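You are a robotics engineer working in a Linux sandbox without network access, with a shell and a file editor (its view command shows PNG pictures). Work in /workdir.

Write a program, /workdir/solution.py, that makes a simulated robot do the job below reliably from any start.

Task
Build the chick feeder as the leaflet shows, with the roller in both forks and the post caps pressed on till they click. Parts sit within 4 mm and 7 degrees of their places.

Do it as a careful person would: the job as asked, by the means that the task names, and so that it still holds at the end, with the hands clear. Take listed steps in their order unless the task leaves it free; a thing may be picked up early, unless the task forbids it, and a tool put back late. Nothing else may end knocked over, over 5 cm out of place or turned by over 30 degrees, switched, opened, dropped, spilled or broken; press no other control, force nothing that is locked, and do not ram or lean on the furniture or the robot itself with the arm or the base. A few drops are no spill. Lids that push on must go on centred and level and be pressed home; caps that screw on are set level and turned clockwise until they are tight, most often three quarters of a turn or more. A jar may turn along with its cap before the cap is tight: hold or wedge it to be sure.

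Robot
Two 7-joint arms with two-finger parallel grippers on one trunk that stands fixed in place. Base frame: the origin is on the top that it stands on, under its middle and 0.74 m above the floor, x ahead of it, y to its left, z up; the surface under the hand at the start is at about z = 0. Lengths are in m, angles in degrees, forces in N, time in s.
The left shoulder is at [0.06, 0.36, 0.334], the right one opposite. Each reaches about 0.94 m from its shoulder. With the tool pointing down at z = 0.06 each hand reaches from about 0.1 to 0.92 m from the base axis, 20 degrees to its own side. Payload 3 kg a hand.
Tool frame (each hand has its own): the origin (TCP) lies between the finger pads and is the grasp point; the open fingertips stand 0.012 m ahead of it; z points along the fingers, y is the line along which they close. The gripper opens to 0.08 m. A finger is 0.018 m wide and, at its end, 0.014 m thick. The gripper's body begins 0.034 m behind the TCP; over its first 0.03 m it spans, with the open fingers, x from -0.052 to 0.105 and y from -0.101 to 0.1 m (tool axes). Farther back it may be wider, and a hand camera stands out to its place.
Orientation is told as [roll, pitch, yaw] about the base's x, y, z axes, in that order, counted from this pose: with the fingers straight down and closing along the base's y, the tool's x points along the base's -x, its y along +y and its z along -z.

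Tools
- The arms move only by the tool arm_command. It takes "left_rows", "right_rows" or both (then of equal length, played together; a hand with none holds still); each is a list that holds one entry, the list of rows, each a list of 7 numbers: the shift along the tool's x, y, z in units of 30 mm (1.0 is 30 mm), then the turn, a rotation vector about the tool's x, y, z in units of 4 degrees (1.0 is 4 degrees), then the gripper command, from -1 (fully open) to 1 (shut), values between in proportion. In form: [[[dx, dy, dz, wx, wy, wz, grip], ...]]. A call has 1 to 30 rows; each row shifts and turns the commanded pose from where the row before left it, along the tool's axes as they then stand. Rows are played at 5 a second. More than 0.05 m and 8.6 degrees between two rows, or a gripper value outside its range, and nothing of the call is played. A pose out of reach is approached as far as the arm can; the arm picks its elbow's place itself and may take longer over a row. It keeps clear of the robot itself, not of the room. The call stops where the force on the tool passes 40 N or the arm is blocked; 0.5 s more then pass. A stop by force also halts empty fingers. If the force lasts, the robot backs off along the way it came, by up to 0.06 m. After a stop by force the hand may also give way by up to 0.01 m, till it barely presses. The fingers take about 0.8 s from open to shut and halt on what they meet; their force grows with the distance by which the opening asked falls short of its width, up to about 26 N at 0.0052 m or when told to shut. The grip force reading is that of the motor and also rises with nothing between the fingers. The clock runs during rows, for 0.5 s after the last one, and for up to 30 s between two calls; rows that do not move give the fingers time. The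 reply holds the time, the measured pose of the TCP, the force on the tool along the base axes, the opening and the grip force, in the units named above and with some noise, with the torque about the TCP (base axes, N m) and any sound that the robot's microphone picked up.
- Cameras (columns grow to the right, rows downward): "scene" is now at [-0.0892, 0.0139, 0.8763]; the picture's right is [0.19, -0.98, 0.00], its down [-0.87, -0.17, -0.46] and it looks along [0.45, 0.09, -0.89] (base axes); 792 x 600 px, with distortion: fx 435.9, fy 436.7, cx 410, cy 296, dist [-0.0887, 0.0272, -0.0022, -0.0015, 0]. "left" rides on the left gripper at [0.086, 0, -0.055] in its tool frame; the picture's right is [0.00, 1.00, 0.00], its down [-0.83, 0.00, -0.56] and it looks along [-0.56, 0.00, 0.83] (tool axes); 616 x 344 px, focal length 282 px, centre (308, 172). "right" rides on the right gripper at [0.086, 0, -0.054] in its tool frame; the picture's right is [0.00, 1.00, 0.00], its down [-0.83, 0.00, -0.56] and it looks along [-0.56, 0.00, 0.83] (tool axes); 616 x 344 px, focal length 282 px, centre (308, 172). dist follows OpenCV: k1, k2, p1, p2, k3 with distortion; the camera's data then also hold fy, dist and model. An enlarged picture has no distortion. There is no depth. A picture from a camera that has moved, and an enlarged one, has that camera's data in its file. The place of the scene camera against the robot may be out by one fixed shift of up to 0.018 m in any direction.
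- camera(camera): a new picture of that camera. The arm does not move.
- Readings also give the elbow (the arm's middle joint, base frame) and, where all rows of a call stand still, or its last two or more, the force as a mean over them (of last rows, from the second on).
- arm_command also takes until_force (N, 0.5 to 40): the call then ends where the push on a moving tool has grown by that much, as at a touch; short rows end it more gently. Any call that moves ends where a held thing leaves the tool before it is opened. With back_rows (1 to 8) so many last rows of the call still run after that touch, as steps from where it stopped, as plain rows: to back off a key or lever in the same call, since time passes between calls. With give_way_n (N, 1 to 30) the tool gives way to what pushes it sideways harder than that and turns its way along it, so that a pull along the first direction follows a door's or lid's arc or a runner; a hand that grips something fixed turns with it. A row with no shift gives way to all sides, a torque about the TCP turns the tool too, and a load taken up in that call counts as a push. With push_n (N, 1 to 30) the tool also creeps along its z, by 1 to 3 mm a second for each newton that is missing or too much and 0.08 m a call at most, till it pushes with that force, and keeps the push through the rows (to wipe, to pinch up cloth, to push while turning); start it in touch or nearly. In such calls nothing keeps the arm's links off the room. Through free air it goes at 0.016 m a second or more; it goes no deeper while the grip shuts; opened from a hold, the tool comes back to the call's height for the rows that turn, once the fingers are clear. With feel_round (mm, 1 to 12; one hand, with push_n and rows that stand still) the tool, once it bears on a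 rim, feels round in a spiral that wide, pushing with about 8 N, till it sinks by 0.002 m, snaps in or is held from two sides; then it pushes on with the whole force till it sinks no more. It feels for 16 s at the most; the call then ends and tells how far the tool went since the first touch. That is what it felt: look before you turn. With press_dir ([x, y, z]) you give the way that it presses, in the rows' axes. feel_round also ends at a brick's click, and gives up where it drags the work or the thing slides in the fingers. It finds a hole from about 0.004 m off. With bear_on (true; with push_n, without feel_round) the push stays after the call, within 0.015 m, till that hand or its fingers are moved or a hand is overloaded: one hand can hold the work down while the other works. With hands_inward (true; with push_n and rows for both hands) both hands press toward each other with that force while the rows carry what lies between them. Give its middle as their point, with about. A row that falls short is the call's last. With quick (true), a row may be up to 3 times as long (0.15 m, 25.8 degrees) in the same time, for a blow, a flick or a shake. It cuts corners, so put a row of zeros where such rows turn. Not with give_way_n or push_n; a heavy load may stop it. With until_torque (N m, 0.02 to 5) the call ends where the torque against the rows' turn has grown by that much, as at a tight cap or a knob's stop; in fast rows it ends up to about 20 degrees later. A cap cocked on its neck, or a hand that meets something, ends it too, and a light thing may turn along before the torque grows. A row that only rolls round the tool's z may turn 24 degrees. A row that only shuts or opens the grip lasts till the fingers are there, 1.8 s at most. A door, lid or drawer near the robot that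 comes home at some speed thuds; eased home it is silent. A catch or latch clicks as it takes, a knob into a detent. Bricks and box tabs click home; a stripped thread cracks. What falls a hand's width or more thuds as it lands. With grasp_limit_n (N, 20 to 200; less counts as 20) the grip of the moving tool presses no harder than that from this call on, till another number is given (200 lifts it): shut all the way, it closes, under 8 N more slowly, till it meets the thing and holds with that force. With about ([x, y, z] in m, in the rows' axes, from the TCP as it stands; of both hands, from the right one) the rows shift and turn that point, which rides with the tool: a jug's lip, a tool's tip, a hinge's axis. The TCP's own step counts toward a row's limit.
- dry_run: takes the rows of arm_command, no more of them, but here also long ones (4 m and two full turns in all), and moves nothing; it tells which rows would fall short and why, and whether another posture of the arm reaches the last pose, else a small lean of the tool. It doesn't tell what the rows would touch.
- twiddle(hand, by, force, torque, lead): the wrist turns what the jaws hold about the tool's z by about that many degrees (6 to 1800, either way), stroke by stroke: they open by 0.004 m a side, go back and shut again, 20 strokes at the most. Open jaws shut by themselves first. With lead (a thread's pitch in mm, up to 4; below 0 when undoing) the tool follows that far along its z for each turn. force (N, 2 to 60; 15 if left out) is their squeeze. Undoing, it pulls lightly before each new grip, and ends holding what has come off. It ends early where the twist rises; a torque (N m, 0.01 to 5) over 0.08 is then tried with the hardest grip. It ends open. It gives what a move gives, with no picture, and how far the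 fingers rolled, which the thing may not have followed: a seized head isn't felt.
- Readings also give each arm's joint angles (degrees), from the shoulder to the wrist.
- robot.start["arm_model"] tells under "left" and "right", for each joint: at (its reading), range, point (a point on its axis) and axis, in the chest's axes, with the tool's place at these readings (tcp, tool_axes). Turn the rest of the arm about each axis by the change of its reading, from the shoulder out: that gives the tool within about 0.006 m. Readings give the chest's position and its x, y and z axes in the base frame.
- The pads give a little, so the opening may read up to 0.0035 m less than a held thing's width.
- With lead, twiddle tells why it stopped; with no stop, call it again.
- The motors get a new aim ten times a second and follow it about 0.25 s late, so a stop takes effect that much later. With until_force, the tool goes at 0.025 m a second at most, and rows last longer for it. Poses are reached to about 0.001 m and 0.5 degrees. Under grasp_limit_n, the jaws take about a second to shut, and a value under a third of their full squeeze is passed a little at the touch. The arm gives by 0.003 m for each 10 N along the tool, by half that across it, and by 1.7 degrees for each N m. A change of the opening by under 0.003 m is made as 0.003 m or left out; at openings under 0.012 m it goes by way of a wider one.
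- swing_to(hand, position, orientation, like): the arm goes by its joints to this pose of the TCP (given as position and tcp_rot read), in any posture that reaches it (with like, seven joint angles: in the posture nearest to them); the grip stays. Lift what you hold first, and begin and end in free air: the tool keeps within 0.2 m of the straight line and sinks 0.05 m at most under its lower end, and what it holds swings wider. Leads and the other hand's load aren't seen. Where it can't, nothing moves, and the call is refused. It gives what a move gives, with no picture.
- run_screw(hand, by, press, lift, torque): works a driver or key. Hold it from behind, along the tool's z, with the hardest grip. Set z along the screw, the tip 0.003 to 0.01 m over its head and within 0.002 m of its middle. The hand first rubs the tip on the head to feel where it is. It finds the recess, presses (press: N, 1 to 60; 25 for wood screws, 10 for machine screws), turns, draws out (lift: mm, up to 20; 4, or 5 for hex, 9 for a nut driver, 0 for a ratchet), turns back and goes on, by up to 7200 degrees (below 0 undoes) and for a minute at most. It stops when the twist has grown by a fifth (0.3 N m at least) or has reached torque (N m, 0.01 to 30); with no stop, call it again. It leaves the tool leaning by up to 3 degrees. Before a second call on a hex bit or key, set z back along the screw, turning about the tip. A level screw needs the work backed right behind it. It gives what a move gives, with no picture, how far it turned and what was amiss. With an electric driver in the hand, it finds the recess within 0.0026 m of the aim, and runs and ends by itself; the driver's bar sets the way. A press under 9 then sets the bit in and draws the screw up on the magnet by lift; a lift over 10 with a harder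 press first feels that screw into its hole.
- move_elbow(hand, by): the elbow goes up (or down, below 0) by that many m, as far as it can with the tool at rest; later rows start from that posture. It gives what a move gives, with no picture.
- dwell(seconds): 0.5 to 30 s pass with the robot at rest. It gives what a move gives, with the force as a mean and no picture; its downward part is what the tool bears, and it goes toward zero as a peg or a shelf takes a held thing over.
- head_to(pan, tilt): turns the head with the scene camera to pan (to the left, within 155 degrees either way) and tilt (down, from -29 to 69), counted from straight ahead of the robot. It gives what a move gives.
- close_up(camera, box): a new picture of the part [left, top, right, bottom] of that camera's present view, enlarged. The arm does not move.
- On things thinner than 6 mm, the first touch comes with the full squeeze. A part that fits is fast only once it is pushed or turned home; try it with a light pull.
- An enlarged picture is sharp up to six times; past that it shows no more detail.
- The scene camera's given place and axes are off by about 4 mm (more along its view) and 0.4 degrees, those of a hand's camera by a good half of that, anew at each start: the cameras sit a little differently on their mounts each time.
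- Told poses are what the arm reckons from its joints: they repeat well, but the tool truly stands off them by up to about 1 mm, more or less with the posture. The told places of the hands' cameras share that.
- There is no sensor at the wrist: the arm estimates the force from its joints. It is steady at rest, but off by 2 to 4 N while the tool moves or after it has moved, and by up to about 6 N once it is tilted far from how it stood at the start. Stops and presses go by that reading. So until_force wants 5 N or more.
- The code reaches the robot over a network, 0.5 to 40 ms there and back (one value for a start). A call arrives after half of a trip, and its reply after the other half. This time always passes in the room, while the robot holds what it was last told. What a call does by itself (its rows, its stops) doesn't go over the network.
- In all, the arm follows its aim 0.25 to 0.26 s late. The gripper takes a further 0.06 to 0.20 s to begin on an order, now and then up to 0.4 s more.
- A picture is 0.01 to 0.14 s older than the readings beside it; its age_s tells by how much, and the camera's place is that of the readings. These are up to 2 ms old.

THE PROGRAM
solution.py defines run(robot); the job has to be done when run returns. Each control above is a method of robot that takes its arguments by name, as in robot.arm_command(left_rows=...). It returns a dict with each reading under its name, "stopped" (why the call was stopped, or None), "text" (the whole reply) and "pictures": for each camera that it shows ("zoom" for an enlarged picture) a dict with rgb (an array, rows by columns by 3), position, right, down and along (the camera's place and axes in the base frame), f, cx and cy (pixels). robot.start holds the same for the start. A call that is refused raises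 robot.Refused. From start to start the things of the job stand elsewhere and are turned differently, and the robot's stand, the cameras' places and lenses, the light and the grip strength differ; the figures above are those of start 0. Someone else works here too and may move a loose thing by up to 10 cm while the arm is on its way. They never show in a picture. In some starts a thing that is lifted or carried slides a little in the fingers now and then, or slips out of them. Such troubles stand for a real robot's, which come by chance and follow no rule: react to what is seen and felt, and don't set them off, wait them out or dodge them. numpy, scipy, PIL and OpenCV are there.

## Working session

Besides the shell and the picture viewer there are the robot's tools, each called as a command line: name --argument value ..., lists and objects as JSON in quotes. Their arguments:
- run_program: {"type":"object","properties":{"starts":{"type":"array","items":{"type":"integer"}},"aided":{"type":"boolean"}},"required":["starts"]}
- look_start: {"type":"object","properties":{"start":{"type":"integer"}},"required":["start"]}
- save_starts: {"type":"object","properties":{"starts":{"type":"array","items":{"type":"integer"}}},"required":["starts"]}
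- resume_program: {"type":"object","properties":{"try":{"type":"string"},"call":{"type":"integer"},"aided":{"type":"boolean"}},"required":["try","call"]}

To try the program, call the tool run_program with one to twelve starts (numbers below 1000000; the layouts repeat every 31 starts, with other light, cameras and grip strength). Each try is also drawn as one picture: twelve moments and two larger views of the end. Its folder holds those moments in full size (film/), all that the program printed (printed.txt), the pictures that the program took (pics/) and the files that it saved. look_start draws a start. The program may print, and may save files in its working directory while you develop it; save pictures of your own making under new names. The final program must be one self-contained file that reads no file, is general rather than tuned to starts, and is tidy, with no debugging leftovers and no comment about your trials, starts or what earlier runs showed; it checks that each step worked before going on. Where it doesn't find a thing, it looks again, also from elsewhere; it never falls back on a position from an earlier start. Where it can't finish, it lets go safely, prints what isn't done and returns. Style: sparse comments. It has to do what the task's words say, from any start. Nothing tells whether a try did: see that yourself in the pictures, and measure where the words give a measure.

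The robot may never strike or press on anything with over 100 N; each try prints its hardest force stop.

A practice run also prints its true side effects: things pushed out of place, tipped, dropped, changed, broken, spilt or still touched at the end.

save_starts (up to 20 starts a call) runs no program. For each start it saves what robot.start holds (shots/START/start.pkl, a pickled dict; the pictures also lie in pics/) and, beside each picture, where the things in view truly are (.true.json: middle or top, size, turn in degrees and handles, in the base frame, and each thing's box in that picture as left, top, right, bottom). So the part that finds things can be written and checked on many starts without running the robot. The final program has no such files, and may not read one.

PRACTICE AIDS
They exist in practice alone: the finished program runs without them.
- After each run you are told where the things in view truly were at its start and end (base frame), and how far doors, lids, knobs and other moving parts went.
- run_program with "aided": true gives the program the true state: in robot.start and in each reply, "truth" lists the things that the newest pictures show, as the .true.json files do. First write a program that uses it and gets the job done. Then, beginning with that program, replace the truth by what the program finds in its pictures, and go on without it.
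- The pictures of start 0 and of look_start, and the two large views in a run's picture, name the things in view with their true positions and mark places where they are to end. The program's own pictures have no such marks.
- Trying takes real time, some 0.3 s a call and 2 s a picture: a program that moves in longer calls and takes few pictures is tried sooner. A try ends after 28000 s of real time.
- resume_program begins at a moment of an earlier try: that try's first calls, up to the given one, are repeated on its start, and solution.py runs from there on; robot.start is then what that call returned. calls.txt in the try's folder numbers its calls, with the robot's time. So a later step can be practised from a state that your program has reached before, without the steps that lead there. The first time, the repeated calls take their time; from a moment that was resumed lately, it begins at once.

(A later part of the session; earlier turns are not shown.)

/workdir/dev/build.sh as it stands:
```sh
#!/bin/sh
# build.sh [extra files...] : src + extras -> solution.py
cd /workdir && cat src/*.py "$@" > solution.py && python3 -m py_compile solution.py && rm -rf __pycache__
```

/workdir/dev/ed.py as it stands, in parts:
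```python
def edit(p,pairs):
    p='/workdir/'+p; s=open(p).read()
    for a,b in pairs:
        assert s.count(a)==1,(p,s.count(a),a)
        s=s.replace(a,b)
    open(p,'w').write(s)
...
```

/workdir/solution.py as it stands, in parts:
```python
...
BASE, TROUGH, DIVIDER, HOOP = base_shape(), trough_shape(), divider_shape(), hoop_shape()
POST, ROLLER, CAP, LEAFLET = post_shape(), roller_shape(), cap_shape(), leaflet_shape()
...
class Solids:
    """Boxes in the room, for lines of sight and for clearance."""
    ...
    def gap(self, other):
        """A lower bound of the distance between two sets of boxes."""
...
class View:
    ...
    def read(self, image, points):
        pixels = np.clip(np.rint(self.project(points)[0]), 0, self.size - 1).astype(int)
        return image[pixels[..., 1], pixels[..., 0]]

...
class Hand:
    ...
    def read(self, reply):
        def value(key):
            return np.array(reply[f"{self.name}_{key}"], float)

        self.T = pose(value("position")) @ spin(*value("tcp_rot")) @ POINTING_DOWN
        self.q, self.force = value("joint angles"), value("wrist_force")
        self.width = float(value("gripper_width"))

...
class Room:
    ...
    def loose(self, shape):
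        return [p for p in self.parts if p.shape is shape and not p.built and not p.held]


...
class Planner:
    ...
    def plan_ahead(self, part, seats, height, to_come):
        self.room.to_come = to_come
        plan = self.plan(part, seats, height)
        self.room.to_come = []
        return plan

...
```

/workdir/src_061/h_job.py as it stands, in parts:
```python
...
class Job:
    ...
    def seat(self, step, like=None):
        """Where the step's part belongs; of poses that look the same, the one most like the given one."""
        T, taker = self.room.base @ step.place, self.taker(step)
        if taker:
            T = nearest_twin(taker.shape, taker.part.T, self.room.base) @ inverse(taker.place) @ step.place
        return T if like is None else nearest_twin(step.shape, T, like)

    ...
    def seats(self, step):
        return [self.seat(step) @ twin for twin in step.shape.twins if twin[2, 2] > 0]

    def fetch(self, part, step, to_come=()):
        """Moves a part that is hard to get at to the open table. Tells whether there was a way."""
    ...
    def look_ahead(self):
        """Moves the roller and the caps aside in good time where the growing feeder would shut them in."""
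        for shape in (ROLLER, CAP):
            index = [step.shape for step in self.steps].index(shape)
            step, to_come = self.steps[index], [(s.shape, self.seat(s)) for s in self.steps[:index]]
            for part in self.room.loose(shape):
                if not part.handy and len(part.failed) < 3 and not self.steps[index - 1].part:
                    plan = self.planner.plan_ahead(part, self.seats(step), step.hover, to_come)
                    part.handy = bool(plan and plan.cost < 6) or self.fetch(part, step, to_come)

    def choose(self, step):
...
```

```bash
cd /workdir && cat src/f_rig.py && cat src/e_kin.py
```

```text
# ---------------------------------------------------------------- the robot

OPEN = 0.08
FINEST = np.array([MM] * 3 + [0.5 * DEG] * 3)


class Dropped(Trouble):
    """The part has left the fingers."""


class Refusal(Trouble):
    """The robot will not make a move."""


def numbers(array):
    return np.asarray(array, float).tolist()


def raised(T, height, way=UP):
    return shift(*(way * height)) @ T


class Hand:
    """One arm. T is where its tool is, aim where it was told to be, hold the part's pose in the tool's frame."""

    def __init__(self, name, arm):
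        self.name, self.arm = name, arm
        self.grip, self.way, self.homes = -1.0, UP, []
        self.part = self.hold = self.held_width = self.way_out = None
        high = pose((0.45, arm.point[0, 1], 0.6)) @ POINTING_DOWN
        options = arm.postures(high)
        self.park = high, options[arm.strain(options).argmin()]

    def read(self, reply):
        def value(key):
            return np.array(reply[f"{self.name}_{key}"], float)

        self.T = pose(value("position")) @ spin(*value("tcp_rot")) @ POINTING_DOWN
        self.q, self.force = value("joint angles"), value("wrist_force")
        self.width = float(value("gripper_width"))

    def empty(self):
        return self.width < self.held_width - min(self.held_width / 2, 6 * MM)

    def load(self):
        return [(self.part.shape, self.hold)] if self.part else []

    def blocks(self):
        """The hand and the arm as boxes that block a view."""
        return hand_at(self.T, self.width) + [(KNUCKLE, shift(*ball)) for ball in self.arm.place(self.q[None])[1][0]]

    def body(self):
        """Middles and radii of balls round the whole arm, its hand and what it holds."""
        middles, radii = beads(hand_at(np.eye(4), self.width) + self.load())
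        return np.vstack([self.arm.place(self.q[None])[1][0], carry(self.T, middles)]), np.r_[self.arm.radius, radii]


class Rig:
    """Moves the hands and takes pictures."""

    def __init__(self, robot):
        self.robot, self.mounts, self.balance, self.heard = robot, Mounts(), {}, ""
        start = robot.start
        chest = pose(start["chest position"], np.array(start["chest axes"]).T)
        self.hands = [Hand(name, Arm(start["arm_model"][name], chest)) for name in HANDS]
        self.trunk = [(MAST, np.eye(4))] + [(FOOT, shift(*hand.arm.point[0, :2])) for hand in self.hands]
        self.note(start)
        for hand in self.hands:
            hand.aim = hand.T
            hand.lens = carry(inverse(hand.T), start["pictures"][hand.name]["position"])

    def note(self, reply):
        for hand in self.hands:
            hand.read(reply)
        self.heard += str(reply.get("heard") or "")
        return reply

    def clicked(self):
        return "snap" in self.heard or "click" in self.heard

    def other(self, hand):
        return self.hands[hand.name == HANDS[0]]

    def moved(self, hand, reply, aim):
        self.note(reply)
        hand.aim = hand.T if aim is None or reply["stopped"] else aim
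        if hand.part and hand.empty():
            raise Dropped(f"the {hand.part.shape.name} slipped out of the fingers")
        return reply["stopped"]

    def glide(self, hand, target, step=0.025, **options):
        """A straight move. Tells why it was stopped, if it was."""
        distance, angle = apart(hand.aim, target)
        count = int(np.clip(np.ceil(max(distance / step, angle / min(7.0, 300 * step))), 1, 30))
        rows, T, delta = [], hand.aim, offset(hand.aim, target) / count
        for _ in range(count):
            local = delta.reshape(2, 3) @ T[:3, :3]
            rows.append(numbers([*local[0] / 0.03, *local[1] / (4 * DEG), hand.grip]))
            T = nudged(T, delta)
        reply = self.robot.arm_command(**{f"{hand.name}_rows": [rows]}, **options)
        return self.moved(hand, reply, target)

    def go(self, hand, target, **options):
        """A straight move through free air, which has to arrive."""
        stopped = self.glide(hand, target, **options)
        distance, angle = apart(hand.T, target)
        if distance > 2 * MM or angle > 1.5:
            hand.aim = hand.T
        if distance > 8 * MM or angle > 4:
            raise (Trouble if stopped else Refusal)(f"the {hand.name} hand fell short by {distance / MM:.0f} mm")

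    def trim(self, hand, target, point=(0, 0, 0)):
        """Brings a point of the tool as near to its place at the target as the arm's finest steps allow."""
        for _ in range(3):
            delta = np.rint(offset(hand.T, target) / FINEST * 0.9) * FINEST
            delta[:3] = 0
            delta[:3] = np.rint((carry(target, point) - carry(nudged(hand.T, delta), point)) / MM * 0.95) * MM
            if not delta.any() or self.glide(hand, nudged(hand.aim, delta), step=0.01):
                return

    def feel(self, hand, **options):
        """Presses straight down from where the tool is."""
        down = numbers(-UP @ hand.T[:3, :3])
        rows = [[0.0] * 6 + [hand.grip]] * 5
        return self.moved(hand, self.robot.arm_command(**{f"{hand.name}_rows": [rows]}, press_dir=down, **options), None)

    def jaws(self, hand, width):
        grip = float(np.clip(1 - 2 * width / OPEN, -1, 1))
        if grip != hand.grip:
            hand.grip = grip
            self.note(self.robot.arm_command(**{f"{hand.name}_rows": [[[0.0] * 6 + [grip]] * 2]}))

    def swing(self, hand, T, q):
        angles = Rotation.from_matrix((T @ inverse(POINTING_DOWN))[:3, :3]).as_euler("xyz", degrees=True)
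        try:
            reply = self.robot.swing_to(hand=hand.name, position=numbers(T[:3, 3]), orientation=numbers(angles),
                                        like=numbers(q))
        except self.robot.Refused as refusal:
            raise Refusal(f"the {hand.name} arm cannot swing there: {refusal}")
        if self.moved(hand, reply, T):
            raise Trouble(f"the {hand.name} arm was stopped on its way")

    def view(self, picture, camera):
        blockers = list(self.trunk)
        for hand in self.hands:
            if camera == hand.name:
                blockers += hand_at(hand.T, hand.width, boom=False)
                picture = dict(picture, position=carry(hand.T, hand.lens))  # the tool's reading is the finer one
            else:
                blockers += hand.blocks()
        return View(picture, camera, self.mounts.mend[camera], blockers, self.balance.get(camera, 1.0))

    def look(self, camera):
        return self.view(self.robot.camera(camera=camera)["pictures"][camera], camera)

    def zoom(self, frame):
        return self.view(self.robot.close_up(camera="scene", box=[int(e) for e in frame])["pictures"]["zoom"], "scene")

    def overview(self):
        """The whole table from the head, put together from enlarged pictures."""
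        self.head = self.look("scene")
        view = copy.copy(self.head)
        width, height = view.size * 0.4
        far, near = np.clip(view.project([(0.72, 0, 0), (-0.05, 0, 0)])[0][:, 1], 0, view.size[1])
        frames = [(left, top, left + width, top + height)
                  for top in (far, near - height) for left in np.linspace(0, view.size[0] - width, 3)]
        view.sharpen([self.zoom(frame) for frame in frames], 2.5)
        return view

    def close_up(self, points):
        """An enlarged picture of these points from the head."""
        camera = self.head
        pixels = camera.project(points)[0]
        half = np.maximum(np.ptp(pixels, axis=0) / 2 + 12, camera.size / 12)
        half = min((half / camera.size).max(), 0.5) * camera.size
        middle = np.clip((pixels.min(0) + pixels.max(0)) / 2, half, camera.size - half)
        return self.zoom([*(middle - half), *(middle + half)])


# ---------------------------------------------------------------- the arms' geometry

CAMERA = pose((0.0855, 0, -0.0545), np.array([[0, -0.8273, -0.5617], [1, 0, 0], [0, -0.5617, 0.8273]]))
PALM = Shape("palm", [box(22, 103, (-64, -33)), box(32, 103, (-108, -64)), box((-54, -20), 18, (-80, -40)),
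                      box(25, 92, (-148, -108)), box(44, 44, (-200, -100))])
BOOM = Shape("boom", [box((74, 110), 17, (-84, -48)), box((20, 80), 8, (-100, -66))])
FINGER = Shape("finger", [box(9, (0, 14), (-9, 12)), box(10, (6, 20), (-20, -9)), box(11, (10, 27), (-34, -20))])
FOOT = Shape("foot", [box((-155, 22), 97, (0, 30)), box((-150, 52), 72, (0, 100)), box((-100, 72), 45, (0, 145))])
MAST = Shape("mast", [box(50, 25, (0, 48)), box(25, 50, (0, 48)), box(39, 39, (0, 80)), box((-130, 76), 27, (75, 116))],
             rods=[(np.array([0, 0, 0.11]), np.array([-0.17, 0, 0.78]), 20 * MM)])
HEAD = Shape("head", [box((-220, -20), 90, (780, 950))])
KNUCKLE = Shape("knuckle", [box(52, 52, 52)])


def hand_at(T, width, boom=True):
    fingers = [(FINGER, T @ side @ shift(y=width / 2)) for side in (np.eye(4), HALF_TURN[0])]
    return fingers + [(PALM, T)] + [(BOOM, T)] * boom


def beads(placed):
    """Middles and radii of balls that roughly fill the shapes."""
    middles, radii = [], []
    for shape, T in placed:
        for frame, half in shape.blocks:
            counts = np.ceil(half / max(1.3 * half.min(), 12 * MM)).astype(int)
            cells = itertools.product(*((2 * np.arange(n) + 1) / n - 1 for n in counts))
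            middles.append(carry(T @ frame, np.array(list(cells)) * half))
            radii.append(np.full(counts.prod(), 0.85 * np.linalg.norm(half / counts)))
    return np.vstack(middles), np.concatenate(radii)


def rolls(axis, angles):
    """Rotations about one axis, or one axis each, by many angles."""
    return Rotation.from_rotvec(axis * np.asarray(angles)[:, None]).as_matrix()


def dot(a, b):
    return (a * b).sum(-1)


def angle_about(axis, u, v):
    return np.arctan2(dot(axis, np.cross(u, v)), dot(u, v) - dot(axis, u) * dot(axis, v))


def angles_for(axis, u, v, value):
    """The two turns of u about the axis after which u . v has that value; NaN where there are none."""
    fixed = dot(axis, u) * dot(axis, v)
    ratio = (value - fixed) / np.maximum(np.hypot(dot(axis, np.cross(u, v)), dot(u, v) - fixed), 1e-9)
    swing = np.where(np.abs(ratio) <= 1, np.arccos(np.clip(ratio, -1, 1)), np.nan)
    return angle_about(axis, u, v)[:, None] + swing[:, None] * (-1, 1)


class Arm:
    """Forward and inverse kinematics of one arm, with balls that wrap its links. Angles in degrees."""

    def __init__(self, model, chest):
        self.at = np.array(model["at"], float)
        self.low, self.high = np.array(model["range"], float).T
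        self.point = carry(chest, model["point"])
        self.axis = unit(np.array(model["axis"]) @ chest[:3, :3].T)
        self.tool = chest @ pose(model["tcp"], Rotation.from_matrix(np.array(model["tool_axes"]).T).as_matrix())
        shoulder, top, elbow, wrist = self.point[[0, 2, 3, 4]]
        back = self.axis[4] * np.sign(self.axis[4] @ (elbow - wrist))
        balls = [(0, shoulder - UP * d, 0.06) for d in (0.16, 0.09)]
        balls += [(1, shoulder + self.axis[1] * d, 0.066) for d in (-0.06, 0, 0.06)]
        balls += [(1, shoulder + (top - shoulder) * k, 0.06) for k in (0.3, 0.55, 0.8)]
        self.trunk = len(balls)
        balls += [(2, elbow + self.axis[3] * d, 0.062) for d in (-0.05, 0.05)]
        balls += [(3, wrist + back * d, 0.06) for d in (0.34, 0.27, 0.2)]
        self.wrist = len(balls)
        balls += [(4, wrist + back * d + self.axis[5] * s, 0.048) for d in (0.13, 0.06, 0) for s in (-0.06, 0.06)]
        balls += [(5, wrist, 0.055)] + [(6, carry(self.tool, (0, 0, z)), 0.052) for z in (-0.25, -0.2)]
        self.link, self.ball, self.radius = (np.array(column) for column in zip(*balls))

    def links(self, q):
        R, t, motions = np.tile(np.eye(3), (len(q), 1, 1)), np.zeros((len(q), 3)), []
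        for point, axis, angle in zip(self.point, self.axis, ((q - self.at) * DEG).T):
            step = rolls(axis, angle)
            t = t + (R @ (point - step @ point)[..., None])[..., 0]
            R = R @ step
            motions.append((R, t))
        return np.stack([R for R, _ in motions], 1), np.stack([t for _, t in motions], 1)

    def place(self, q):
        """The tool's poses and the middles of the balls at these postures."""
        R, t = self.links(q)
        tools = np.tile(np.eye(4), (len(q), 1, 1))
        tools[:, :3, :3], tools[:, :3, 3] = R[:, 6], t[:, 6]
        return tools @ self.tool, (R[:, self.link] @ self.ball[..., None])[..., 0] + t[:, self.link]

    def postures(self, T, last=None):
        """Joint angles that put the tool at T: all of them, for each given angle of the last joint."""
        a, (shoulder, elbow, wrist, flange) = self.axis, self.point[[0, 3, 4, 6]]
        last = np.arange(self.low[6] + 2, self.high[6], 1.0) if last is None else last
        moved = T @ inverse(self.tool)
        undo = rolls(a[6], (self.at[6] - last) * DEG)
        s = {"q7": (last - self.at[6]) * DEG, "hand": moved[:3, :3] @ undo,
             "reach": carry(moved, undo @ (wrist - flange) + flange) - shoulder}

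        def branch(name, angles):
            rows, columns = np.nonzero(np.isfinite(angles))
            s.update({key: value[rows] for key, value in s.items()})
            s[name] = angles[rows, columns]
            return len(rows)

        fore, upper = wrist - elbow, shoulder - elbow
        value = (fore @ fore + upper @ upper - dot(s["reach"], s["reach"])) / 2
        if not branch("q4", angles_for(a[3], np.tile(fore, (len(last), 1)), upper, value)):
            return np.zeros((0, 7))
        s["bend"] = rolls(a[3], s["q4"])
        bent, way = unit(s["bend"] @ fore - upper), unit(s["reach"])
        hinge = unit(np.cross(bent, way))
        s["aim"] = rolls(hinge, angle_about(hinge, bent, way))
        if not branch("swivel", angles_for(way, s["aim"] @ s["bend"] @ a[4], s["hand"] @ a[5], a[4] @ a[5])):
            return np.zeros((0, 7))
        s["arm"] = rolls(unit(s["reach"]), s["swivel"]) @ s["aim"]
        lean = np.clip(s["arm"] @ a[2] @ a[0], -0.999999, 0.999999)
        if not branch("q2", angles_for(a[1], np.tile(a[2], (len(lean), 1)), a[0], lean)):
            return np.zeros((0, 7))
        second = rolls(a[1], s["q2"])
        q1 = angle_about(a[0], second @ a[2], s["arm"] @ a[2])
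        q3 = angle_about(a[2], a[1], (rolls(a[0], q1) @ second).transpose(0, 2, 1) @ s["arm"] @ a[1])
        rest = (s["arm"] @ s["bend"]).transpose(0, 2, 1) @ s["hand"]
        q5 = angle_about(a[4], a[5], rest @ a[5])
        q6 = angle_about(a[5], a[4], rolls(a[4], -q5) @ rest @ a[4])
        q = np.column_stack([q1, s["q2"], q3, s["q4"], q5, q6, s["q7"]]) / DEG + self.at
        q = (q - self.low) % 360 + self.low
        return q[self.slack(q).min(1) > 1.5]

    def slack(self, q):
        return np.minimum(q - self.low, self.high - q)

    def strain(self, q):
        """Low for postures well inside the joints' ranges, with the elbow up and the wrist plain."""
        tight = np.maximum(0, 1 - self.slack(q) / (35, 25, 35, 15, 35, 25, 30))
        return 4 * (tight ** 2).sum(1) + (q[:, 2] / 90) ** 2 + (q[:, 4] / 120) ** 2 + (q[:, 0] / 170) ** 2

    def follow(self, q, T):
        """The posture at T that the arm would slip into from q nearby, or None."""
        options = self.postures(T, q[6] + 30 * np.linspace(-1, 1, 121) ** 3 + np.linspace(-6, 6, 121))
        if not len(options):
            return None
        change = np.abs(options - q)
        best = np.argmin(((change / 25) ** 2).sum(1) + self.strain(options))
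        return options[best] if change[best].max() < 40 else None
```

```bash
cd /workdir && grep -v "stops so far" runs/053_start192/log.txt | sed -n 1,45p | cut -c1-200; echo; grep -E "^FETCH|PICK cap|!!|fetched" runs/051_start161/log.txt runs/044_start130/log.txt | cut -c1-200; cat dev/dbg.py | head -150
```

```text
SURVEY t=85 base [385.3 -209.9 38.2][-0.0 0.0 90.0] ['t', 'd', 'd', 'h', 'h', 'h', 'h', 'h', 'p', 'p', 'r', 'c', 'c'] {'left': '[0.8 -2.7 -0.6][0.2 0.1 0.2]', 'right': '[-1.6 0.4 2.4][0.0 0.1 0.1]', '
FETCH cap [225.2 -343.0 0.0][0.0 0.0 95.0]
#37 t=85 PICK cap left cost 8.1 tool [0.0 0.0 16.9][0.0 15.0 -128.0] part [225.2 -343.0 0.0][0.0 0.0 95.0]
  sight pic 16 0.80 0.73 [0.40 0.14 -0.27][-0.01 0.01 0.02] err[0.6 0.2 -0.3] tilt 0
  #44 t=115 arm_c l {} [225.2 -342.4 72.4] F [-0.6, -0.8, -0.7] w 0.0659  ["left hand out of reach, approached as far as the arm can: row 2 (row 2: the arm would meet the robot's body; short by 0.004 
  !! Refusal the left hand fell short by 21 mm
  REVIEWED t=123 pic 24 [('trough', '[166 -140 0]'), ('divider', '[279 -499 4]'), ('divider', '[279 -449 4]'), ('post', '[375 180 3]'), ('post', '[376 105 3]'), ('roller', '[342 36 15]'), ('cap', '[22
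FETCH cap [225.6 -342.8 -0.3][0.0 0.0 95.1]
#56 t=123 PICK cap left cost 10.1 tool [0.0 0.0 17.9][0.0 30.0 -70.0] part [225.6 -342.8 -0.3][0.0 0.0 95.1]
  sight pic 24 0.80 0.86 [0.07 0.20 0.07][0.00 -0.02 -0.10] err[0.7 0.4 -0.2] tilt 0
  sight pic 25 0.85 0.84 [-0.04 0.14 -0.30][-0.03 0.03 0.04] err[0.6 0.5 -0.5] tilt 0
  #65 t=157 arm_c l {'until_force': 7} [225.0 -342.6 17.6] F [0.0, -0.2, 0.2] w 0.062  
  sight pic 26 0.87 0.83 [-0.01 0.15 -0.13][0.06 0.02 -0.07] err[0.6 0.7 -0.6] tilt 0
  !! Trouble the cap was not gripped well: the jaws are 41 mm apart
  REVIEWED t=170 pic 34 [('trough', '[166 -140 0]'), ('divider', '[279 -499 4]'), ('divider', '[279 -449 4]'), ('post', '[375 180 3]'), ('post', '[376 105 3]'), ('roller', '[342 36 15]'), ('cap', '[22
FETCH cap [225.6 -342.3 -0.6][0.0 -0.0 94.9]
#81 t=170 PICK cap right cost 15.0 tool [0.0 0.0 16.9][0.0 -15.0 52.0] part [225.6 -342.3 -0.6][0.0 -0.0 94.9]
  sight pic 34 0.78 0.74 [-1.47 -0.22 0.14][-0.09 -0.10 0.43] err[-0.9 0.5 -0.5] tilt 0
  sight pic 35 0.76 0.71 [0.23 -0.20 0.76][-0.02 -0.09 -0.18] err[-0.7 0.3 0.3] tilt 0
  #90 t=212 arm_c r {'until_force': 7} [223.8 -342.1 15.7] F [2.6, 0.0, 2.1] w 0.0659  
  sight pic 36 0.73 0.69 [0.09 -0.07 0.12][-0.16 -0.10 0.09] err[-0.6 0.2 0.4] tilt 0
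  held [46.3] hold vs nominal [0.69 -0.06 -0.61][-9.68 0.21 -36.73]
  #98 REFUSED swing_to {'hand': 'right', 'position': [0.46770576014000237, -0.5427830957786544, 0.17539489341672143], 'orientation': [-6.673071933152097, -17.544219683160545, -12.974922019968282], 'li
  !! Refusal the right arm cannot swing there: it found no way there; nothing moved
  #100 REFUSED swing_to {'hand': 'right', 'position': [0.46770576014000237, -0.5427830957786544, 0.17539489341672143], 'orientation': [-6.673071933152097, -17.544219683160545, -12.974922019968282], 'l
  !! Refusal the right arm cannot swing there: it found no way there; nothing moved
  #104 t=232 arm_c r {'until_force': 6} [590.3 -640.7 16.7] F [0.4, 0.9, 3.3] w 0.0463 stopped in row 22 (right hand): the force on the tool changed by as much as was asked; the commanded 
  let go, spring 0.0
  fetched True [590.7 -640.1 0.0][0.1 0.0 -174.8]
FETCH cap [88.7 -560.6 0.0][0.0 0.0 123.2]
#106 t=234 PICK cap right cost 7.2 tool [0.0 0.0 16.9][0.0 -15.0 70.0] part [88.7 -560.6 0.0][0.0 0.0 123.2]
  sight pic 37 0.67 0.56 [1.70 -1.48 -0.47][-0.03 -0.03 -0.33] err[-0.6 -0.0 -0.5] tilt 0
  !! Moved the cap has been moved
  RETRIEVE cap pic 46 [90.4 -562.0 0.0][0.0 0.0 122.9] 0.0
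  REVIEWED t=296 pic 47 [('trough', '[166 -140 0]'), ('divider', '[279 -499 4]'), ('divider', '[279 -449 4]'), ('post', '[375 180 3]'), ('post', '[376 105 3]'), ('roller', '[342 36 15]'), ('cap', '[59
#129 t=296 PICK trough left cost 0.6 tool [0.0 0.0 26.0][0.0 -0.0 180.0] part [165.8 -140.1 0.0][0.0 0.0 76.2]
  sight pic 47 0.73 0.64 [-0.24 -0.16 -0.37][-0.11 -0.03 -0.05] err[0.6 -0.2 -0.4] tilt 0
  sight pic 48 0.73 0.65 [0.13 -0.00 0.15][-0.03 0.05 -0.02] err[0.7 -0.2 -0.2] tilt 0
  #138 t=314 arm_c l {'until_force': 7} [165.0 -140.4 25.8] F [-0.4, 0.4, -0.7] w 0.0735  
  sight pic 49 0.73 0.65 [0.00 0.12 0.13][0.10 -0.01 0.01] err[0.7 -0.1 -0.1] tilt 0
  held [55.9] hold vs nominal [0.11 -0.05 -0.20][0.10 -0.05 0.04]
  measure pic 50 sup [0.73 0.72] [72 72 72] dhold [0.26 -0.39 0.12][-0.24 -0.02 0.25] vs seat [0.07 0.07 94.71][-0.38 -0.11 -0.07] dbase [0.00 0.00 0.00] err[-0.6 0.3 -1.1] tilt 0
  #148 t=327 arm_c l {'until_force': 8} [385.7 -209.4 68.6] F [0.0, 0.6, -2.8] w 0.0559  
  measure pic 52 sup [0.75 0.69] [72 71 72] dhold [-0.07 0.17 -0.01][0.20 -0.05 -0.18] vs seat [-1.11 0.54 11.07][0.72 0.04 -0.14] dbase [0.52 -0.00 0.03] err[0.8 0.4 0.3] tilt 1
  #155 t=332 arm_c l {'until_force': 6} [385.7 -209.7 57.8] F [0.6, 0.5, -2.4] w 0.0559  

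runs/051_start161/log.txt:FETCH cap [225.3 -342.8 0.0][0.0 0.0 95.2]
runs/051_start161/log.txt:#40 t=87 PICK cap left cost 8.1 tool [0.0 0.0 16.9][0.0 15.0 -128.0] part [225.3 -342.8 0.0][0.0 0.0 95.2]
runs/051_start161/log.txt:  !! Refusal the left hand fell short by 19 mm
runs/051_start161/log.txt:FETCH cap [224.6 -342.7 -0.3][0.0 0.0 95.0]
runs/051_start161/log.txt:#59 t=130 PICK cap left cost 10.4 tool [0.0 0.0 17.9][0.0 30.0 -70.0] part [224.6 -342.7 -0.3][0.0 0.0 95.0]
runs/051_start161/log.txt:  fetched True [231.1 -240.2 0.0][-0.1 0.1 95.0]
runs/051_start161/log.txt:FETCH cap [91.2 -561.1 0.0][0.0 0.0 33.9]
runs/051_start161/log.txt:#77 t=176 PICK cap right cost 7.0 tool [0.0 0.0 16.9][0.0 -15.0 160.0] part [91.2 -561.1 0.0][0.0 0.0 33.9]
runs/051_start161/log.txt:  fetched True [590.2 -559.7 0.0][0.0 0.1 -56.3]
runs/051_start161/log.txt:#450 t=647 PICK cap left cost 0.7 tool [0.0 0.0 15.0][0.0 -0.0 -90.0] part [231.1 -240.2 0.0][-0.1 0.1 95.0]
runs/051_start161/log.txt:#488 t=695 PICK cap right cost 0.3 tool [0.0 0.0 15.0][0.0 -0.0 0.0] part [590.2 -559.7 0.0][0.0 0.1 -56.3]
runs/051_start161/log.txt:  !! Moved the cap has been moved
runs/051_start161/log.txt:#509 t=718 PICK cap right cost 0.3 tool [0.0 0.0 15.0][0.0 -0.0 180.0] part [594.3 -565.7 0.0][0.0 0.0 125.4]
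runs/044_start130/log.txt:FETCH cap [89.9 -561.2 0.0][0.0 0.0 -146.5]
runs/044_start130/log.txt:#37 t=72 PICK cap right cost 7.0 tool [0.0 0.0 16.9][0.0 -15.0 -20.0] part [89.9 -561.2 0.0][0.0 0.0 -146.5]
runs/044_start130/log.txt:  !! Refusal the right arm cannot swing there: it found no way there; nothing moved
runs/044_start130/log.txt:  fetched True [589.8 -599.6 0.0][-0.0 -0.1 -56.5]
runs/044_start130/log.txt:#419 t=517 PICK cap right cost 1.5 tool [0.0 0.0 16.9][0.0 15.0 0.0] part [589.8 -599.6 0.0][-0.0 -0.1 -56.5]
runs/044_start130/log.txt:#454 t=559 PICK cap left cost 6.0 tool [12.0 -0.0 15.0][0.0 -0.0 90.0] part [225.3 -343.4 0.0][0.0 0.0 95.3]
runs/044_start130/log.txt:  !! Trouble the cap cannot be reached
runs/044_start130/log.txt:#462 t=562 PICK cap left cost 8.0 tool [-11.3 -4.1 16.9][0.0 15.0 -70.0] part [225.3 -343.4 0.0][0.0 0.0 95.3]
runs/044_start130/log.txt:  !! Refusal the left hand fell short by 13 mm
runs/044_start130/log.txt:#478 t=581 PICK cap left cost 9.1 tool [0.0 0.0 16.9][0.0 15.0 -128.0] part [225.2 -341.9 -0.4][0.1 -0.0 95.3]
runs/044_start130/log.txt:  !! Refusal the left hand fell short by 20 mm
runs/044_start130/log.txt:#494 t=600 PICK cap left cost 10.0 tool [11.3 -4.1 15.0][0.0 -0.0 70.0] part [224.9 -342.8 -0.4][0.0 -0.0 95.3]


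import pickle,time,traceback,warnings; warnings.simplefilter("ignore")
LOG=[]; TXT=open('log.txt','w'); STATE={}
def say(*a): print(*a,file=TXT,flush=True)
def f3(v,k=1000,n=1): return '['+' '.join('%.*f'%(n,x*k) for x in v)+']'
def fT(T): return f3(T[:3,3])+f3(Rotation.from_matrix(T[:3,:3]).as_euler('xyz',degrees=True),1)
def fd(A,B): d=offset(A,B); return f3(d[:3],1000,2)+f3(d[3:],1/DEG,2)
class Spy:
    def __init__(s,robot): s.r=robot; s.start=robot.start; s.Refused=robot.Refused; s.n=0; s.t=0
    def __getattr__(s,name):
        f=getattr(s.r,name)
        def call(**kw):
            s.n+=1
            try: r=f(**kw)
            except s.r.Refused as e: say('  #%d REFUSED'%s.n,name,kw if name!='arm_command' else '',e); raise
            s.t=r.get('time_s',s.t); job=STATE['job']
            if name in('camera','close_up'):
                p=list(r['pictures'].values())[0]; q=dict(p); q['jpg']=cv2.imencode('.png',q.pop('rgb'),[cv2.IMWRITE_PNG_COMPRESSION,1])[1]
                hs={h.name:h for h in job.rig.hands}
                if kw['camera'] in hs: q['position']=carry(hs[kw['camera']].T,hs[kw['camera']].lens)
                LOG.append(dict(q,cam=kw['camera'],tag=STATE.get('tag',''),truth=r.get('truth'),call=s.n,mend=dict(job.rig.mounts.mend),balance=dict(job.rig.balance),
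                    hands={h.name:(h.T.copy(),h.width,h.q,h.part and h.part.shape.name,h.hold) for h in job.rig.hands},
                    base=job.room and job.room.base,parts=job.room and [(p.shape.name,p.T,p.built,p.held) for p in job.room.parts]))
                STATE['truth']=r.get('truth')
            elif name in('arm_command','swing_to'):
                h=kw.get('hand') or ('left' if 'left_rows' in kw else 'right'); opt={k:v for k,v in kw.items() if not k.endswith('rows') and k not in('hand','position','orientation','like','press_dir')}
                ex=[l for l in r['text'].split('\n') if not l.startswith(('left_','right_','chest','head','time_s','stopped','right joints','left joints','truth'))]
                if name=='swing_to':
                    d=np.abs(np.array(r[h+'_joint angles'])-kw['like']).max()
                    if d>8: ex.append('posture off %.0f: %s vs %s'%(d,r[h+'_joint angles'],np.round(kw['like'])))
                if r['stopped'] or opt or ex: say('  #%d t=%.0f %s %s'%(s.n,s.t,name[:5],h[0]),opt,f3(r[h+'_position']),'F',r[h+'_wrist_force'],'w',r[h+'_gripper_width'],(r['stopped'] or '')[:100],str(ex)[:260] if ex else '')
            return r
        return call
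def wrap(cls,name,before=None,after=None):
    f=getattr(cls,name)
    def g(self,*a,**k):
        if before: before(self,*a,**k)
        r=f(self,*a,**k)
        if after: after(self,r,*a,**k)
        return r
    setattr(cls,name,g)
def tag(t): STATE['tag']=t
def true_of(shape,T):
    names={'trough':'feed trough','hoop':'wire hoop','divider':'trough divider','post':'forked post','roller':'guard roller','cap':'post cap','base':'feeder base'}
    c=carry(T,(0,0,.048) if shape is HOOP else shape.middle); xs=[x for x in STATE.get('truth') or [] if x['name']==names[shape.name]]
    if not xs: return ''
    x=min(xs,key=lambda x:np.linalg.norm(x['centre']-c)); return 'err%s tilt %s'%(f3(c-x['centre']),x['tilt'])
def plan_text(pl):
    g=pl.grasp; return '%s %s cost %.1f tool %s part %s'%(pl.part.shape.name,pl.hand.name,pl.cost,fT(g.T@POINTING_DOWN),fT(pl.part.T))
wrap(Job,'pick',lambda j,pl:(tag('pick '+pl.part.shape.name),say('#%d t=%.0f PICK'%(j.rig.robot.n,j.rig.robot.t),plan_text(pl))),lambda j,r,pl:say('  held',f3([pl.hand.width]),'hold vs nominal',fd(inverse(pl.grasp.shut),pl.hand.hold)))
wrap(Job,'sight',lambda j,h,p,*a,**k:STATE.update(was=p.T),lambda j,r,h,p,*a,**k:say('  sight pic',len(LOG)-1,'%.2f %.2f'%(r.supports[-1],r.lengthwise),fd(STATE['was'],p.T),true_of(p.shape,p.T)))
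FITS=[]
wrap(Fit,'__init__',None,lambda f,r,*a,**k:(FITS.append(f),len(FITS)>20 and FITS.pop(0)))
wrap(Job,'in_fingers',lambda *a:FITS.clear(),lambda j,r,*a:STATE.update(fit=r,fits=list(FITS)))
def after_measure(j,_,h,step,*a,**k):
    fit=STATE['fit']; T=h.T@h.hold; say('  measure pic',len(LOG)-len(fit.supports),'sup',f3(fit.supports,1,2),f3([f.support for f in STATE['fits']],100,0),'dhold',fd(h.T@STATE['was'],T),'vs seat',fd(j.seat(step,T),T),'dbase',f3(offset(STATE['b'],j.room.base)[:3],1000,2),true_of(step.shape,T))
wrap(Job,'measure',lambda j,h,step,*a,**k:(tag('measure '+step.shape.name),STATE.update(was=h.hold,b=j.room.base)),after_measure)
wrap(Job,'lower',None,lambda j,r,h,step,*a,**k:say('  lower ->%.1f (entry %.0f)'%(j.height(h,step)*1000,step.entry*1000),r))
wrap(Job,'build',None,lambda j,r,step:step.part and say('  BUILT',step.shape.name,'%.2f'%FITS[-1].support,fd(j.seat(step,step.part.T),step.part.T),true_of(step.shape,step.part.T)))
wrap(Job,'survey',None,lambda j,r:say('SURVEY t=%.0f base'%j.rig.robot.t,fT(j.room.base),[p.shape.name[0] for p in j.room.parts],{c:fT(m) for c,m in j.rig.mounts.mend.items()},[s[0][0] for s in j.rig.mounts.sightings]))
ALL={s.name:s for s in (BASE,TROUGH,DIVIDER,HOOP,POST,ROLLER,CAP,LEAFLET,STAND)}; ALL.update({'rack '+k.name:v for k,v in RACKS.items()}); NAME={v:k for k,v in ALL.items()}
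def save_state(j):
    r=j.room; st=dict(low=r.low,high=r.high,base=r.base,fixed=[(NAME.get(s,s.boxes),T) for s,T in r.fixed],parts=[dict(vars(p),shape=p.shape.name,failed=[],views=[]) for p in r.parts],
        steps=[r.parts.index(s.part) if s.part else None for s in j.steps],mounts=vars(j.rig.mounts),balance=j.rig.balance,n=j.rig.robot.n,t=j.rig.robot.t,lens=[h.lens for h in j.rig.hands],hands=[(h.aim,h.grip) for h in j.rig.hands])
    pickle.dump(st,open('state_%d.pkl'%j.rig.robot.n,'wb'))
def load_state(j,st):
    rig=j.rig; j.room=r=Room(rig.trunk,st['low'],st['high']); j.planner=Planner(rig,r); r.base=st['base']; r.fixed=[(ALL[n] if isinstance(n,str) else Shape('fixture',n),T) for n,T in st['fixed']]
    for d in st['parts']:
        p=Part(ALL[d['shape']],d['T'],None); vars(p).update(d,shape=p.shape); p.rest=p.rest[2,3] if isinstance(p.rest,np.ndarray) else p.rest; r.parts.append(p)
    for s,i in zip(j.steps,st['steps']): s.part=None if i is None else r.parts[i]
    vars(rig.mounts).update(st['mounts']); rig.balance=st['balance']; rig.robot.n=st['n']
    for h,(a,g) in zip(rig.hands,st['hands']): h.aim,h.grip=a,g
    for h,l in zip(rig.hands,st['lens']): h.lens=l
    rig.head=rig.look('scene')
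wrap(Job,'build',lambda j,step:save_state(j))
wrap(Job,'watch',None,lambda j,r,h:say('  watch',len(r),'t=%.0f'%j.rig.robot.t))
wrap(Job,'enter',None,lambda j,r,h,step,a:say('  enter',a,r,'%.1f'%((j.height(h,step)-step.entry)*1000)))
wrap(Job,'fetch',lambda j,p,*a:say('FETCH',p.shape.name,fT(p.T)),lambda j,r,p,*a:say('  fetched',r,fT(p.T)))
wrap(Job,'review',lambda j:tag('review'),lambda j,r:say('  REVIEWED t=%.0f pic %d'%(j.rig.robot.t,len(LOG)),[(p.shape.name,f3(p.T[:3,3],n=0)) for p in j.room.parts if not p.built and p.shape is not HOOP],'missing',[s.name for s in GRASPS if j.missing(s)]))
_ff=find_fallen
_tu=tumbled
def tumbled(shape,views,*a):
    T,s=_tu(shape,views,*a); say('  tumbled',len(views),'%.2f'%s,fT(T),true_of(shape,T)); return T,s
wrap(Job,'hand_over',lambda j,g,pl:(tag('over '+pl.part.shape.name),say('#%d t=%.0f OVER'%(j.rig.robot.n,j.rig.robot.t),plan_text(pl))),lambda j,r,g,pl:say('  handed over',f3([pl.hand.width]),'hold vs nominal',fd(inverse(pl.grasp.shut),pl.hand.hold)))
wrap(Planner,'relay',lambda *a:STATE.update(cpu=time.process_time()),lambda p,r,*a:say('  relay',r and '%.1f'%r.cost,'cpu %.1f'%(time.process_time()-STATE['cpu'])))
def find_fallen(shape,views,*a):
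    t=time.process_time(); f=_ff(shape,views,*a); f and say('  fallen',shape.name,'pic',len(LOG)-1,'views',len(views),'%.2f'%f.support,f3(f.supports,1,2),fT(f.T),true_of(shape,f.T),'cpu %.1f'%(time.process_time()-t)); return f
wrap(Job,'retrieve',lambda j,p,v:(tag('retrieve '+p.shape.name),j.missing(p.shape) and say('  RETRIEVE',p.shape.name,'pic',len(LOG),fT(p.T),p.rest)))
_init=Trouble.__init__
def _ti(self,*a): _init(self,*a); say('  !!',type(self).__name__,*a)
Trouble.__init__=_ti
_Jinit=Job.__init__
def _ji(self,robot): STATE['job']=self; _Jinit(self,robot)
Job.__init__=_ji
_run=run
def run(robot):
    spy=Spy(robot); t=time.time()
    if 'RESUMES' in globals():
        spy.start=dict(robot.start,**robot.dwell(seconds=0.5)); spy.start['pictures']={n:dict(position=(0,0,0)) for n in HANDS}
        STATE['resume']=R=min(RESUMES,key=lambda R:abs(R['t']-spy.start['time_s'])/300+sum(np.linalg.norm(a[:3,3]-spy.start[n+'_position']) for n,(a,g) in zip(HANDS,R['hands']))*10); R['n']+=1
    try: _run(spy)
    except Exception: say(traceback.format_exc()); print(traceback.format_exc()[-70:])
    finally:
        pickle.dump(LOG,open('log.pkl','wb')); say('END t=%.0f calls %d real %.0f cpu %.0f'%(spy.t,spy.n,time.time()-t,time.process_time()))
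wrap(Planner,'rescue',lambda *a:STATE.update(cpu=time.process_time()),lambda p,r,*a:say('  rescue',r and '%.1f'%r.cost,r and fT(r.seat),'cpu %.1f'%(time.process_time()-STATE['cpu'])))

_work=Job.work
def _w(self):
    try: _work(self)
    except Trouble: raise
    except Exception: say(traceback.format_exc()); raise
Job.work=_w
_complete=Job.complete
Job.complete=lambda self,step: step.part or _complete(self,step)

def final_check(spy):
    th=spy.camera(camera='scene').get('truth')
    if not th: return
    b=[x for e in LOG for x in e['truth'] or [] if x['name']=='feeder base']; out=[]
    if not b: return
    B=shift(*b[0]['centre'][:2],0)@spin(z=b[0]['yaw'])
    P={'feed trough':([0],51),'trough divider':(DIVIDER_AT,63),'wire hoop':(HOOP_AT,64),'forked post':(POST_AT,86.5),'guard roller':([0],136),'post cap':(POST_AT,160)}
    for n,(xs,z) in P.items():
        c=[x for x in th if x['name']==n]
        e=[min([np.linalg.norm(carry(B,np.array([a,0,z])*MM)-x['centre'])*1000 for x in c] or [99]) for a in xs]
        out.append('%s %.1f/%d'%(n.split()[-1],max(e),max([x['tilt'] for x in c] or [99])))
    say('FINAL',*out)
_leave=Job.leave
def _l(self): _leave(self); final_check(self.rig.robot)
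Job.leave=_l
wrap(Job,'let_go',lambda j,h:say('  let go, spring %.1f'%(apart(h.aim,h.T)[0]*1000)))
```

```bash
cd /workdir && ls runs/062_start223 | head -20; ls runs/062_start223/film | head -20; ls runs/062_start223/pics | head -40; cat dev/lg.py; cat dev/res.sh
```

```text
calls.txt
film
film.png
log.pkl
log.txt
pics
printed.txt
solution.py
state_1017.pkl
state_1039.pkl
state_120.pkl
state_203.pkl
state_239.pkl
state_276.pkl
state_309.pkl
state_339.pkl
state_369.pkl
state_40.pkl
state_401.pkl
state_437.pkl
00_0s.png
01_69s.png
02_134s.png
03_248s.png
04_405s.png
05_623s.png
06_829s.png
07_1085s.png
08_1211s.png
09_1407s.png
10_1551s.png
11_1696s.png
000_left.json
000_left.png
000_right.json
000_right.png
000_scene.json
000_scene.png
007_scene.json
007_scene.png
008_zoom.json
008_zoom.png
009_zoom.json
009_zoom.png
010_zoom.json
010_zoom.png
011_zoom.json
011_zoom.png
012_zoom.json
012_zoom.png
013_zoom.json
013_zoom.png
017_left.json
017_left.png
021_left.json
021_left.png
025_left.json
025_left.png
028_left.json
028_left.png
032_right.json
032_right.png
034_right.json
034_right.png
038_right.json
038_right.png
042_right.json
042_right.png
047_right.json
047_right.png
050_right.json
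050_right.png
from truth import *
import sys
SH={s.name:s for s in (BASE,TROUGH,DIVIDER,HOOP,POST,ROLLER,CAP)}
_arms=None
def logof(run):
    d=sorted(glob.glob(f'/workdir/runs/{run}/log.pkl'))[-1]; return pickle.load(open(d,'rb'))
def viewof(e):
    global _arms
    if _arms is None:
        st=start(0); chest=pose(st["chest position"], np.array(st["chest axes"]).T); _arms={n:Arm(st['arm_model'][n],chest) for n in HANDS}
    p=dict(e,rgb=cv2.imdecode(e['jpg'],1)); cam=e['cam']; B=[(MAST,np.eye(4))]+[(FOOT,shift(0.06,y)) for y in(-.36,.36)]
    for n,(T,w,q,_,_) in e['hands'].items():
        B+=hand_at(T,w,boom=cam!=n)
        if cam!=n: B+=[(KNUCKLE,shift(*b)) for b in _arms[n].place(q[None])[1][0]]
    return View(p,cam,e['mend'][cam],B,e['balance'].get(cam,1.0))
def things_of(e):
    P=[(SH[n],T) for n,T,b,h in e['parts'] or [] if not h]+([(BASE,e['base'])] if e['base'] is not None else [])
    H=[(SH[n],T@hold) for T,w,q,n,hold in e['hands'].values() if n]
    return P,H
if __name__=='__main__':
    L=logof(sys.argv[1]); ims=[]; over=sys.argv[2][-1]=='o'
    for k in sys.argv[4:]:
        e=L[int(k)]; v=viewof(e); im=v.rgb.copy(); P,H=things_of(e)
        if over:
            for sh,T in P+H: im=draw(v,sh,T,[x for x in P+H if x[1] is not T],im,(255,255,0) if any(T is t for _,t in H) else (255,0,255))
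        if im.shape[0]>400: im=cv2.resize(im,None,fx=400/im.shape[0],fy=400/im.shape[0],interpolation=cv2.INTER_AREA)
        cv2.putText(im,k+' '+e['tag'],(5,20),0,0.6,(255,255,0),1); ims.append(im)
    show(ims,int(sys.argv[2].rstrip('o')),float(sys.argv[3]))
#!/bin/sh
# res.sh "RUN:CALL RUN:CALL ..." [extras] : logging build that goes on from runs/RUN/state_CALL.pkl (picked by the robot's time)
cd /workdir
python3 - $1 > /tmp/blob.py <<'P'
import sys,base64,pickle,re
sts=[]
for a in sys.argv[1:]:
    run,call=a.split(':'); st=pickle.load(open(f'runs/{run}/state_{call}.pkl','rb'))
    st['t']=float(re.search(r'#%s t=(\d+)'%call,open(f'runs/{run}/log.txt').read()).group(1)) if 't' not in st else st['t']; sts.append(st)
print("\nimport base64\nRESUMES=pickle.loads(base64.b64decode(%r))\nJob.survey=lambda j: load_state(j,STATE['resume'])"%base64.b64encode(pickle.dumps(sts)))
P
shift; dev/build.sh dev/dbg.py /tmp/blob.py "$@"
```

View /workdir/runs/062_start223/film.png

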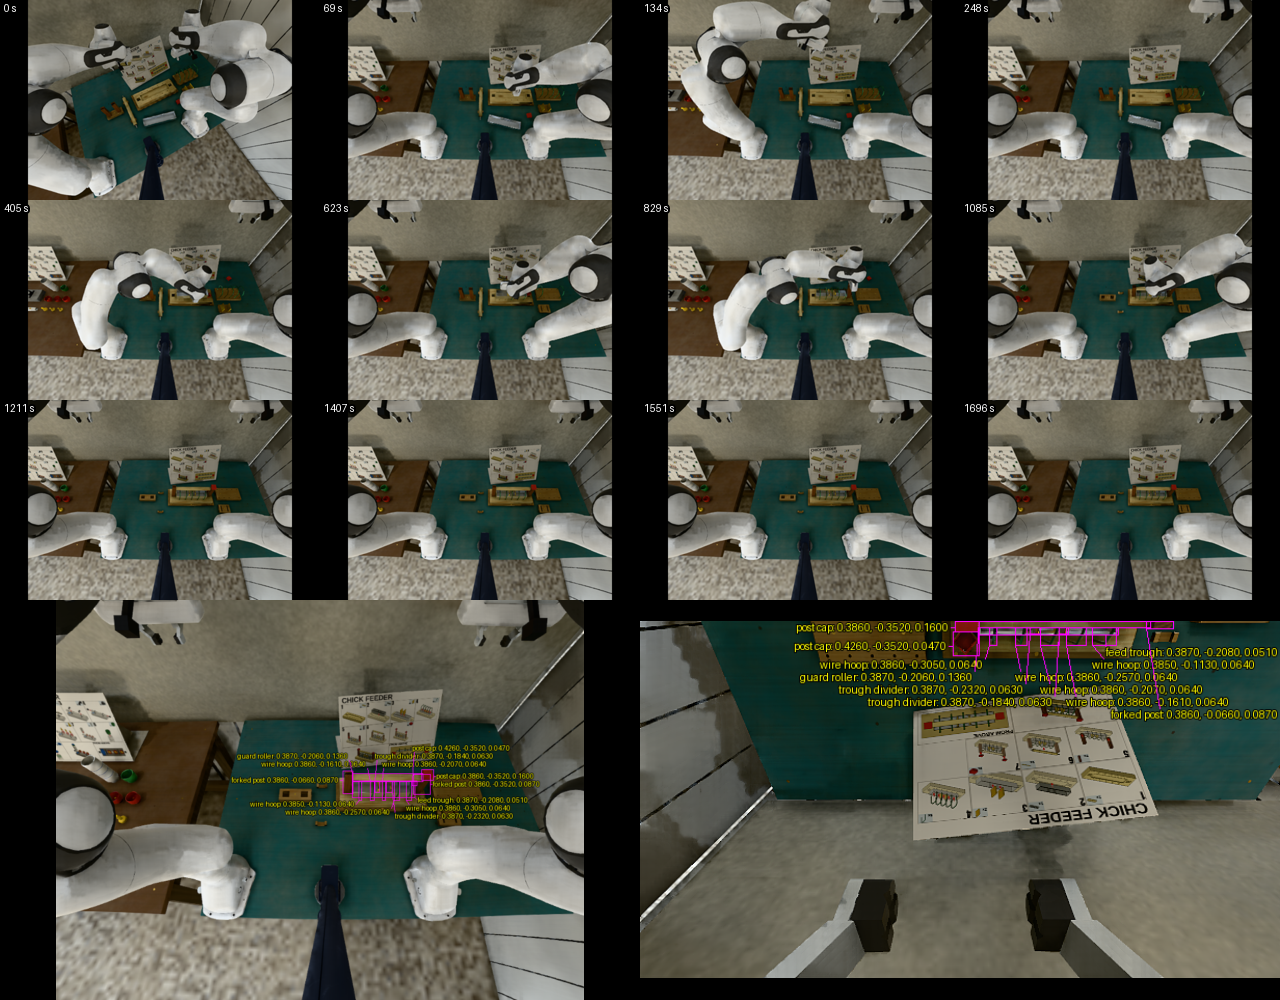

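```bash
cd /workdir/dev && python3 - <<'P'
from ed import edit
edit('src/h_job.py',[('''        """Moves the roller and the caps aside in good time where the growing feeder would shut them in."""
        for shape in (ROLLER, CAP):
            index = [step.shape for step in self.steps].index(shape)
            step, to_come = self.steps[index], [(s.shape, self.seat(s)) for s in self.steps[:index]]
            for part in self.room.loose(shape):
                if not part.handy and len(part.failed) < 3 and not self.steps[index - 1].part:
                    plan = self.planner.plan_ahead(part, self.seats(step), step.hover, to_come)
                    part.handy = bool(plan and plan.cost < 6) or self.fetch(part, step, to_come)
''','''        """Moves the roller and the caps aside in good time where they are in the way or would be shut in."""
        room = self.room
        for shape in (ROLLER, CAP):
            index = [step.shape for step in self.steps].index(shape)
            step, to_come = self.steps[index], [(s.shape, self.seat(s)) for s in self.steps[:index]]
            for part in room.loose(shape):
                if self.steps[index - 1].part or part not in room.parts:
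                    continue
                if part.rest is None and Solids([(shape, part.T)]).gap(Solids([(BASE, room.base)])) < 0.03:
                    if len(part.failed) < 8:
                        self.fetch(part, step, to_come)
                elif not part.handy and len(part.failed) < 3:
                    plan = self.planner.plan_ahead(part, self.seats(step), step.hover, to_come)
                    part.handy = bool(plan and plan.cost < 6) or self.fetch(part, step, to_come)
''')])
P
cat ed.py; cd .. && dev/build.sh dev/dbg.py && python3 -c "import ast;ast.parse(open('solution.py').read())"; cat dev/s.sh dev/an.sh; cat dev/xd2.py dev/xs2.py; cat /tmp/dc.py
```

```text
def edit(p,pairs):
    p='/workdir/'+p; s=open(p).read()
    for a,b in pairs:
        assert s.count(a)==1,(p,s.count(a),a)
        s=s.replace(a,b)
    open(p,'w').write(s)
def between(p,a,b,new):
    p='/workdir/'+p; s=open(p).read(); i=s.index(a); j=s.index(b,i) if b else len(s)
    open(p,'w').write(s[:i]+new+s[j:])
#!/bin/sh
# s.sh RUNPREFIX : short summary of each log of that call
for d in /workdir/runs/$1*/; do echo "== $(basename $d) built $(grep -c BUILT $d/log.txt) snaps $(grep -c snap $d/log.txt) $(tail -1 $d/log.txt)"; grep -E "!!|REFUSED|FINAL|FETCH|fetched|Error|enter [1-9]|enter . False|thud|missing \['" $d/log.txt | sed 's/^ *//' | cut -c1-${W:-110} | uniq -c | sed 's/^ *1 / /' | head -${N:-10}; done
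#!/bin/sh
# an.sh RUNPREFIX.. : steps that needed more than one try
for p in "$@"; do for f in /workdir/runs/$p*/log.txt; do awk -v f=$(basename $(dirname $f)) '/PICK/ {k=$4} /enter [0-9]+ False/ {n[k]++} /hook/ {h++} END {for (k in n) s=s" "k":"n[k]; if (s) print f, s}' $f; done; done

# drop test: opens the jaws part of the way through the lift
DROPS={}; RNG=[]
_grip=Job.grip
def _g(self,plan):
    _grip(self,plan); sh=plan.part.shape; key=sum(bool(s.part) for s in self.steps); hand=plan.hand
    if not RNG: RNG.append(np.random.default_rng(int(abs(self.room.base[0,3])*1e6)))
    if DROPS.get(key,0)<DROP_COUNT.get(sh.name,0) and not self.rig.other(hand).part:
        DROPS[key]=DROPS.get(key,0)+1; h=RNG[0].uniform(0.025,0.095)
        self.rig.go(hand,raised(hand.aim,h,hand.way),step=0.01)
        say('  DROP',sh.name,'%.0f'%(h*1000),fT(hand.T@hand.hold)); self.rig.jaws(hand,0.08 if sh is TROUGH else hand.width+0.005); self.rig.robot.dwell(seconds=1)
        self.rig.go(hand,raised(hand.aim,0.02,hand.way)) if hand.part and not hand.empty() and not setattr(hand,'held_width',0) else None
        hand.held_width=1.0; hand.way_out=raised(hand.aim,0.04,hand.way)
        raise Dropped('test drop')
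Job.grip=_g

# short job with one part of most kinds
_complete=Job.complete; GAVE=set()
def _cs(self,step):
    i=self.steps.index(step)
    if i not in KEEP or step.shape in GAVE: return
    try: _complete(self,step)
    except Trouble:
        say('  !! GAVE UP'); GAVE.add(step.shape)
        if step.shape in (POST,TROUGH): raise
        self.lost={}; self.steps=[s for s in self.steps]; step.shape_=step.shape
        self.room.parts=[p for p in self.room.parts if not (p.shape is step.shape and p.rest is None and not p.built)]
        for h in self.by_load(): self.free(h)
        MISS.add(step.shape)
MISS=set(); _missing=Job.missing
Job.missing=lambda self,shape:0 if shape in MISS else _missing(self,shape)
Job.complete=_cs
Job.look_ahead=lambda self:None
RESTARTS=4
DROP_COUNT={"divider":1,"hoop":1,"post":1}; KEEP=(0,1,2,3,4,8)
```

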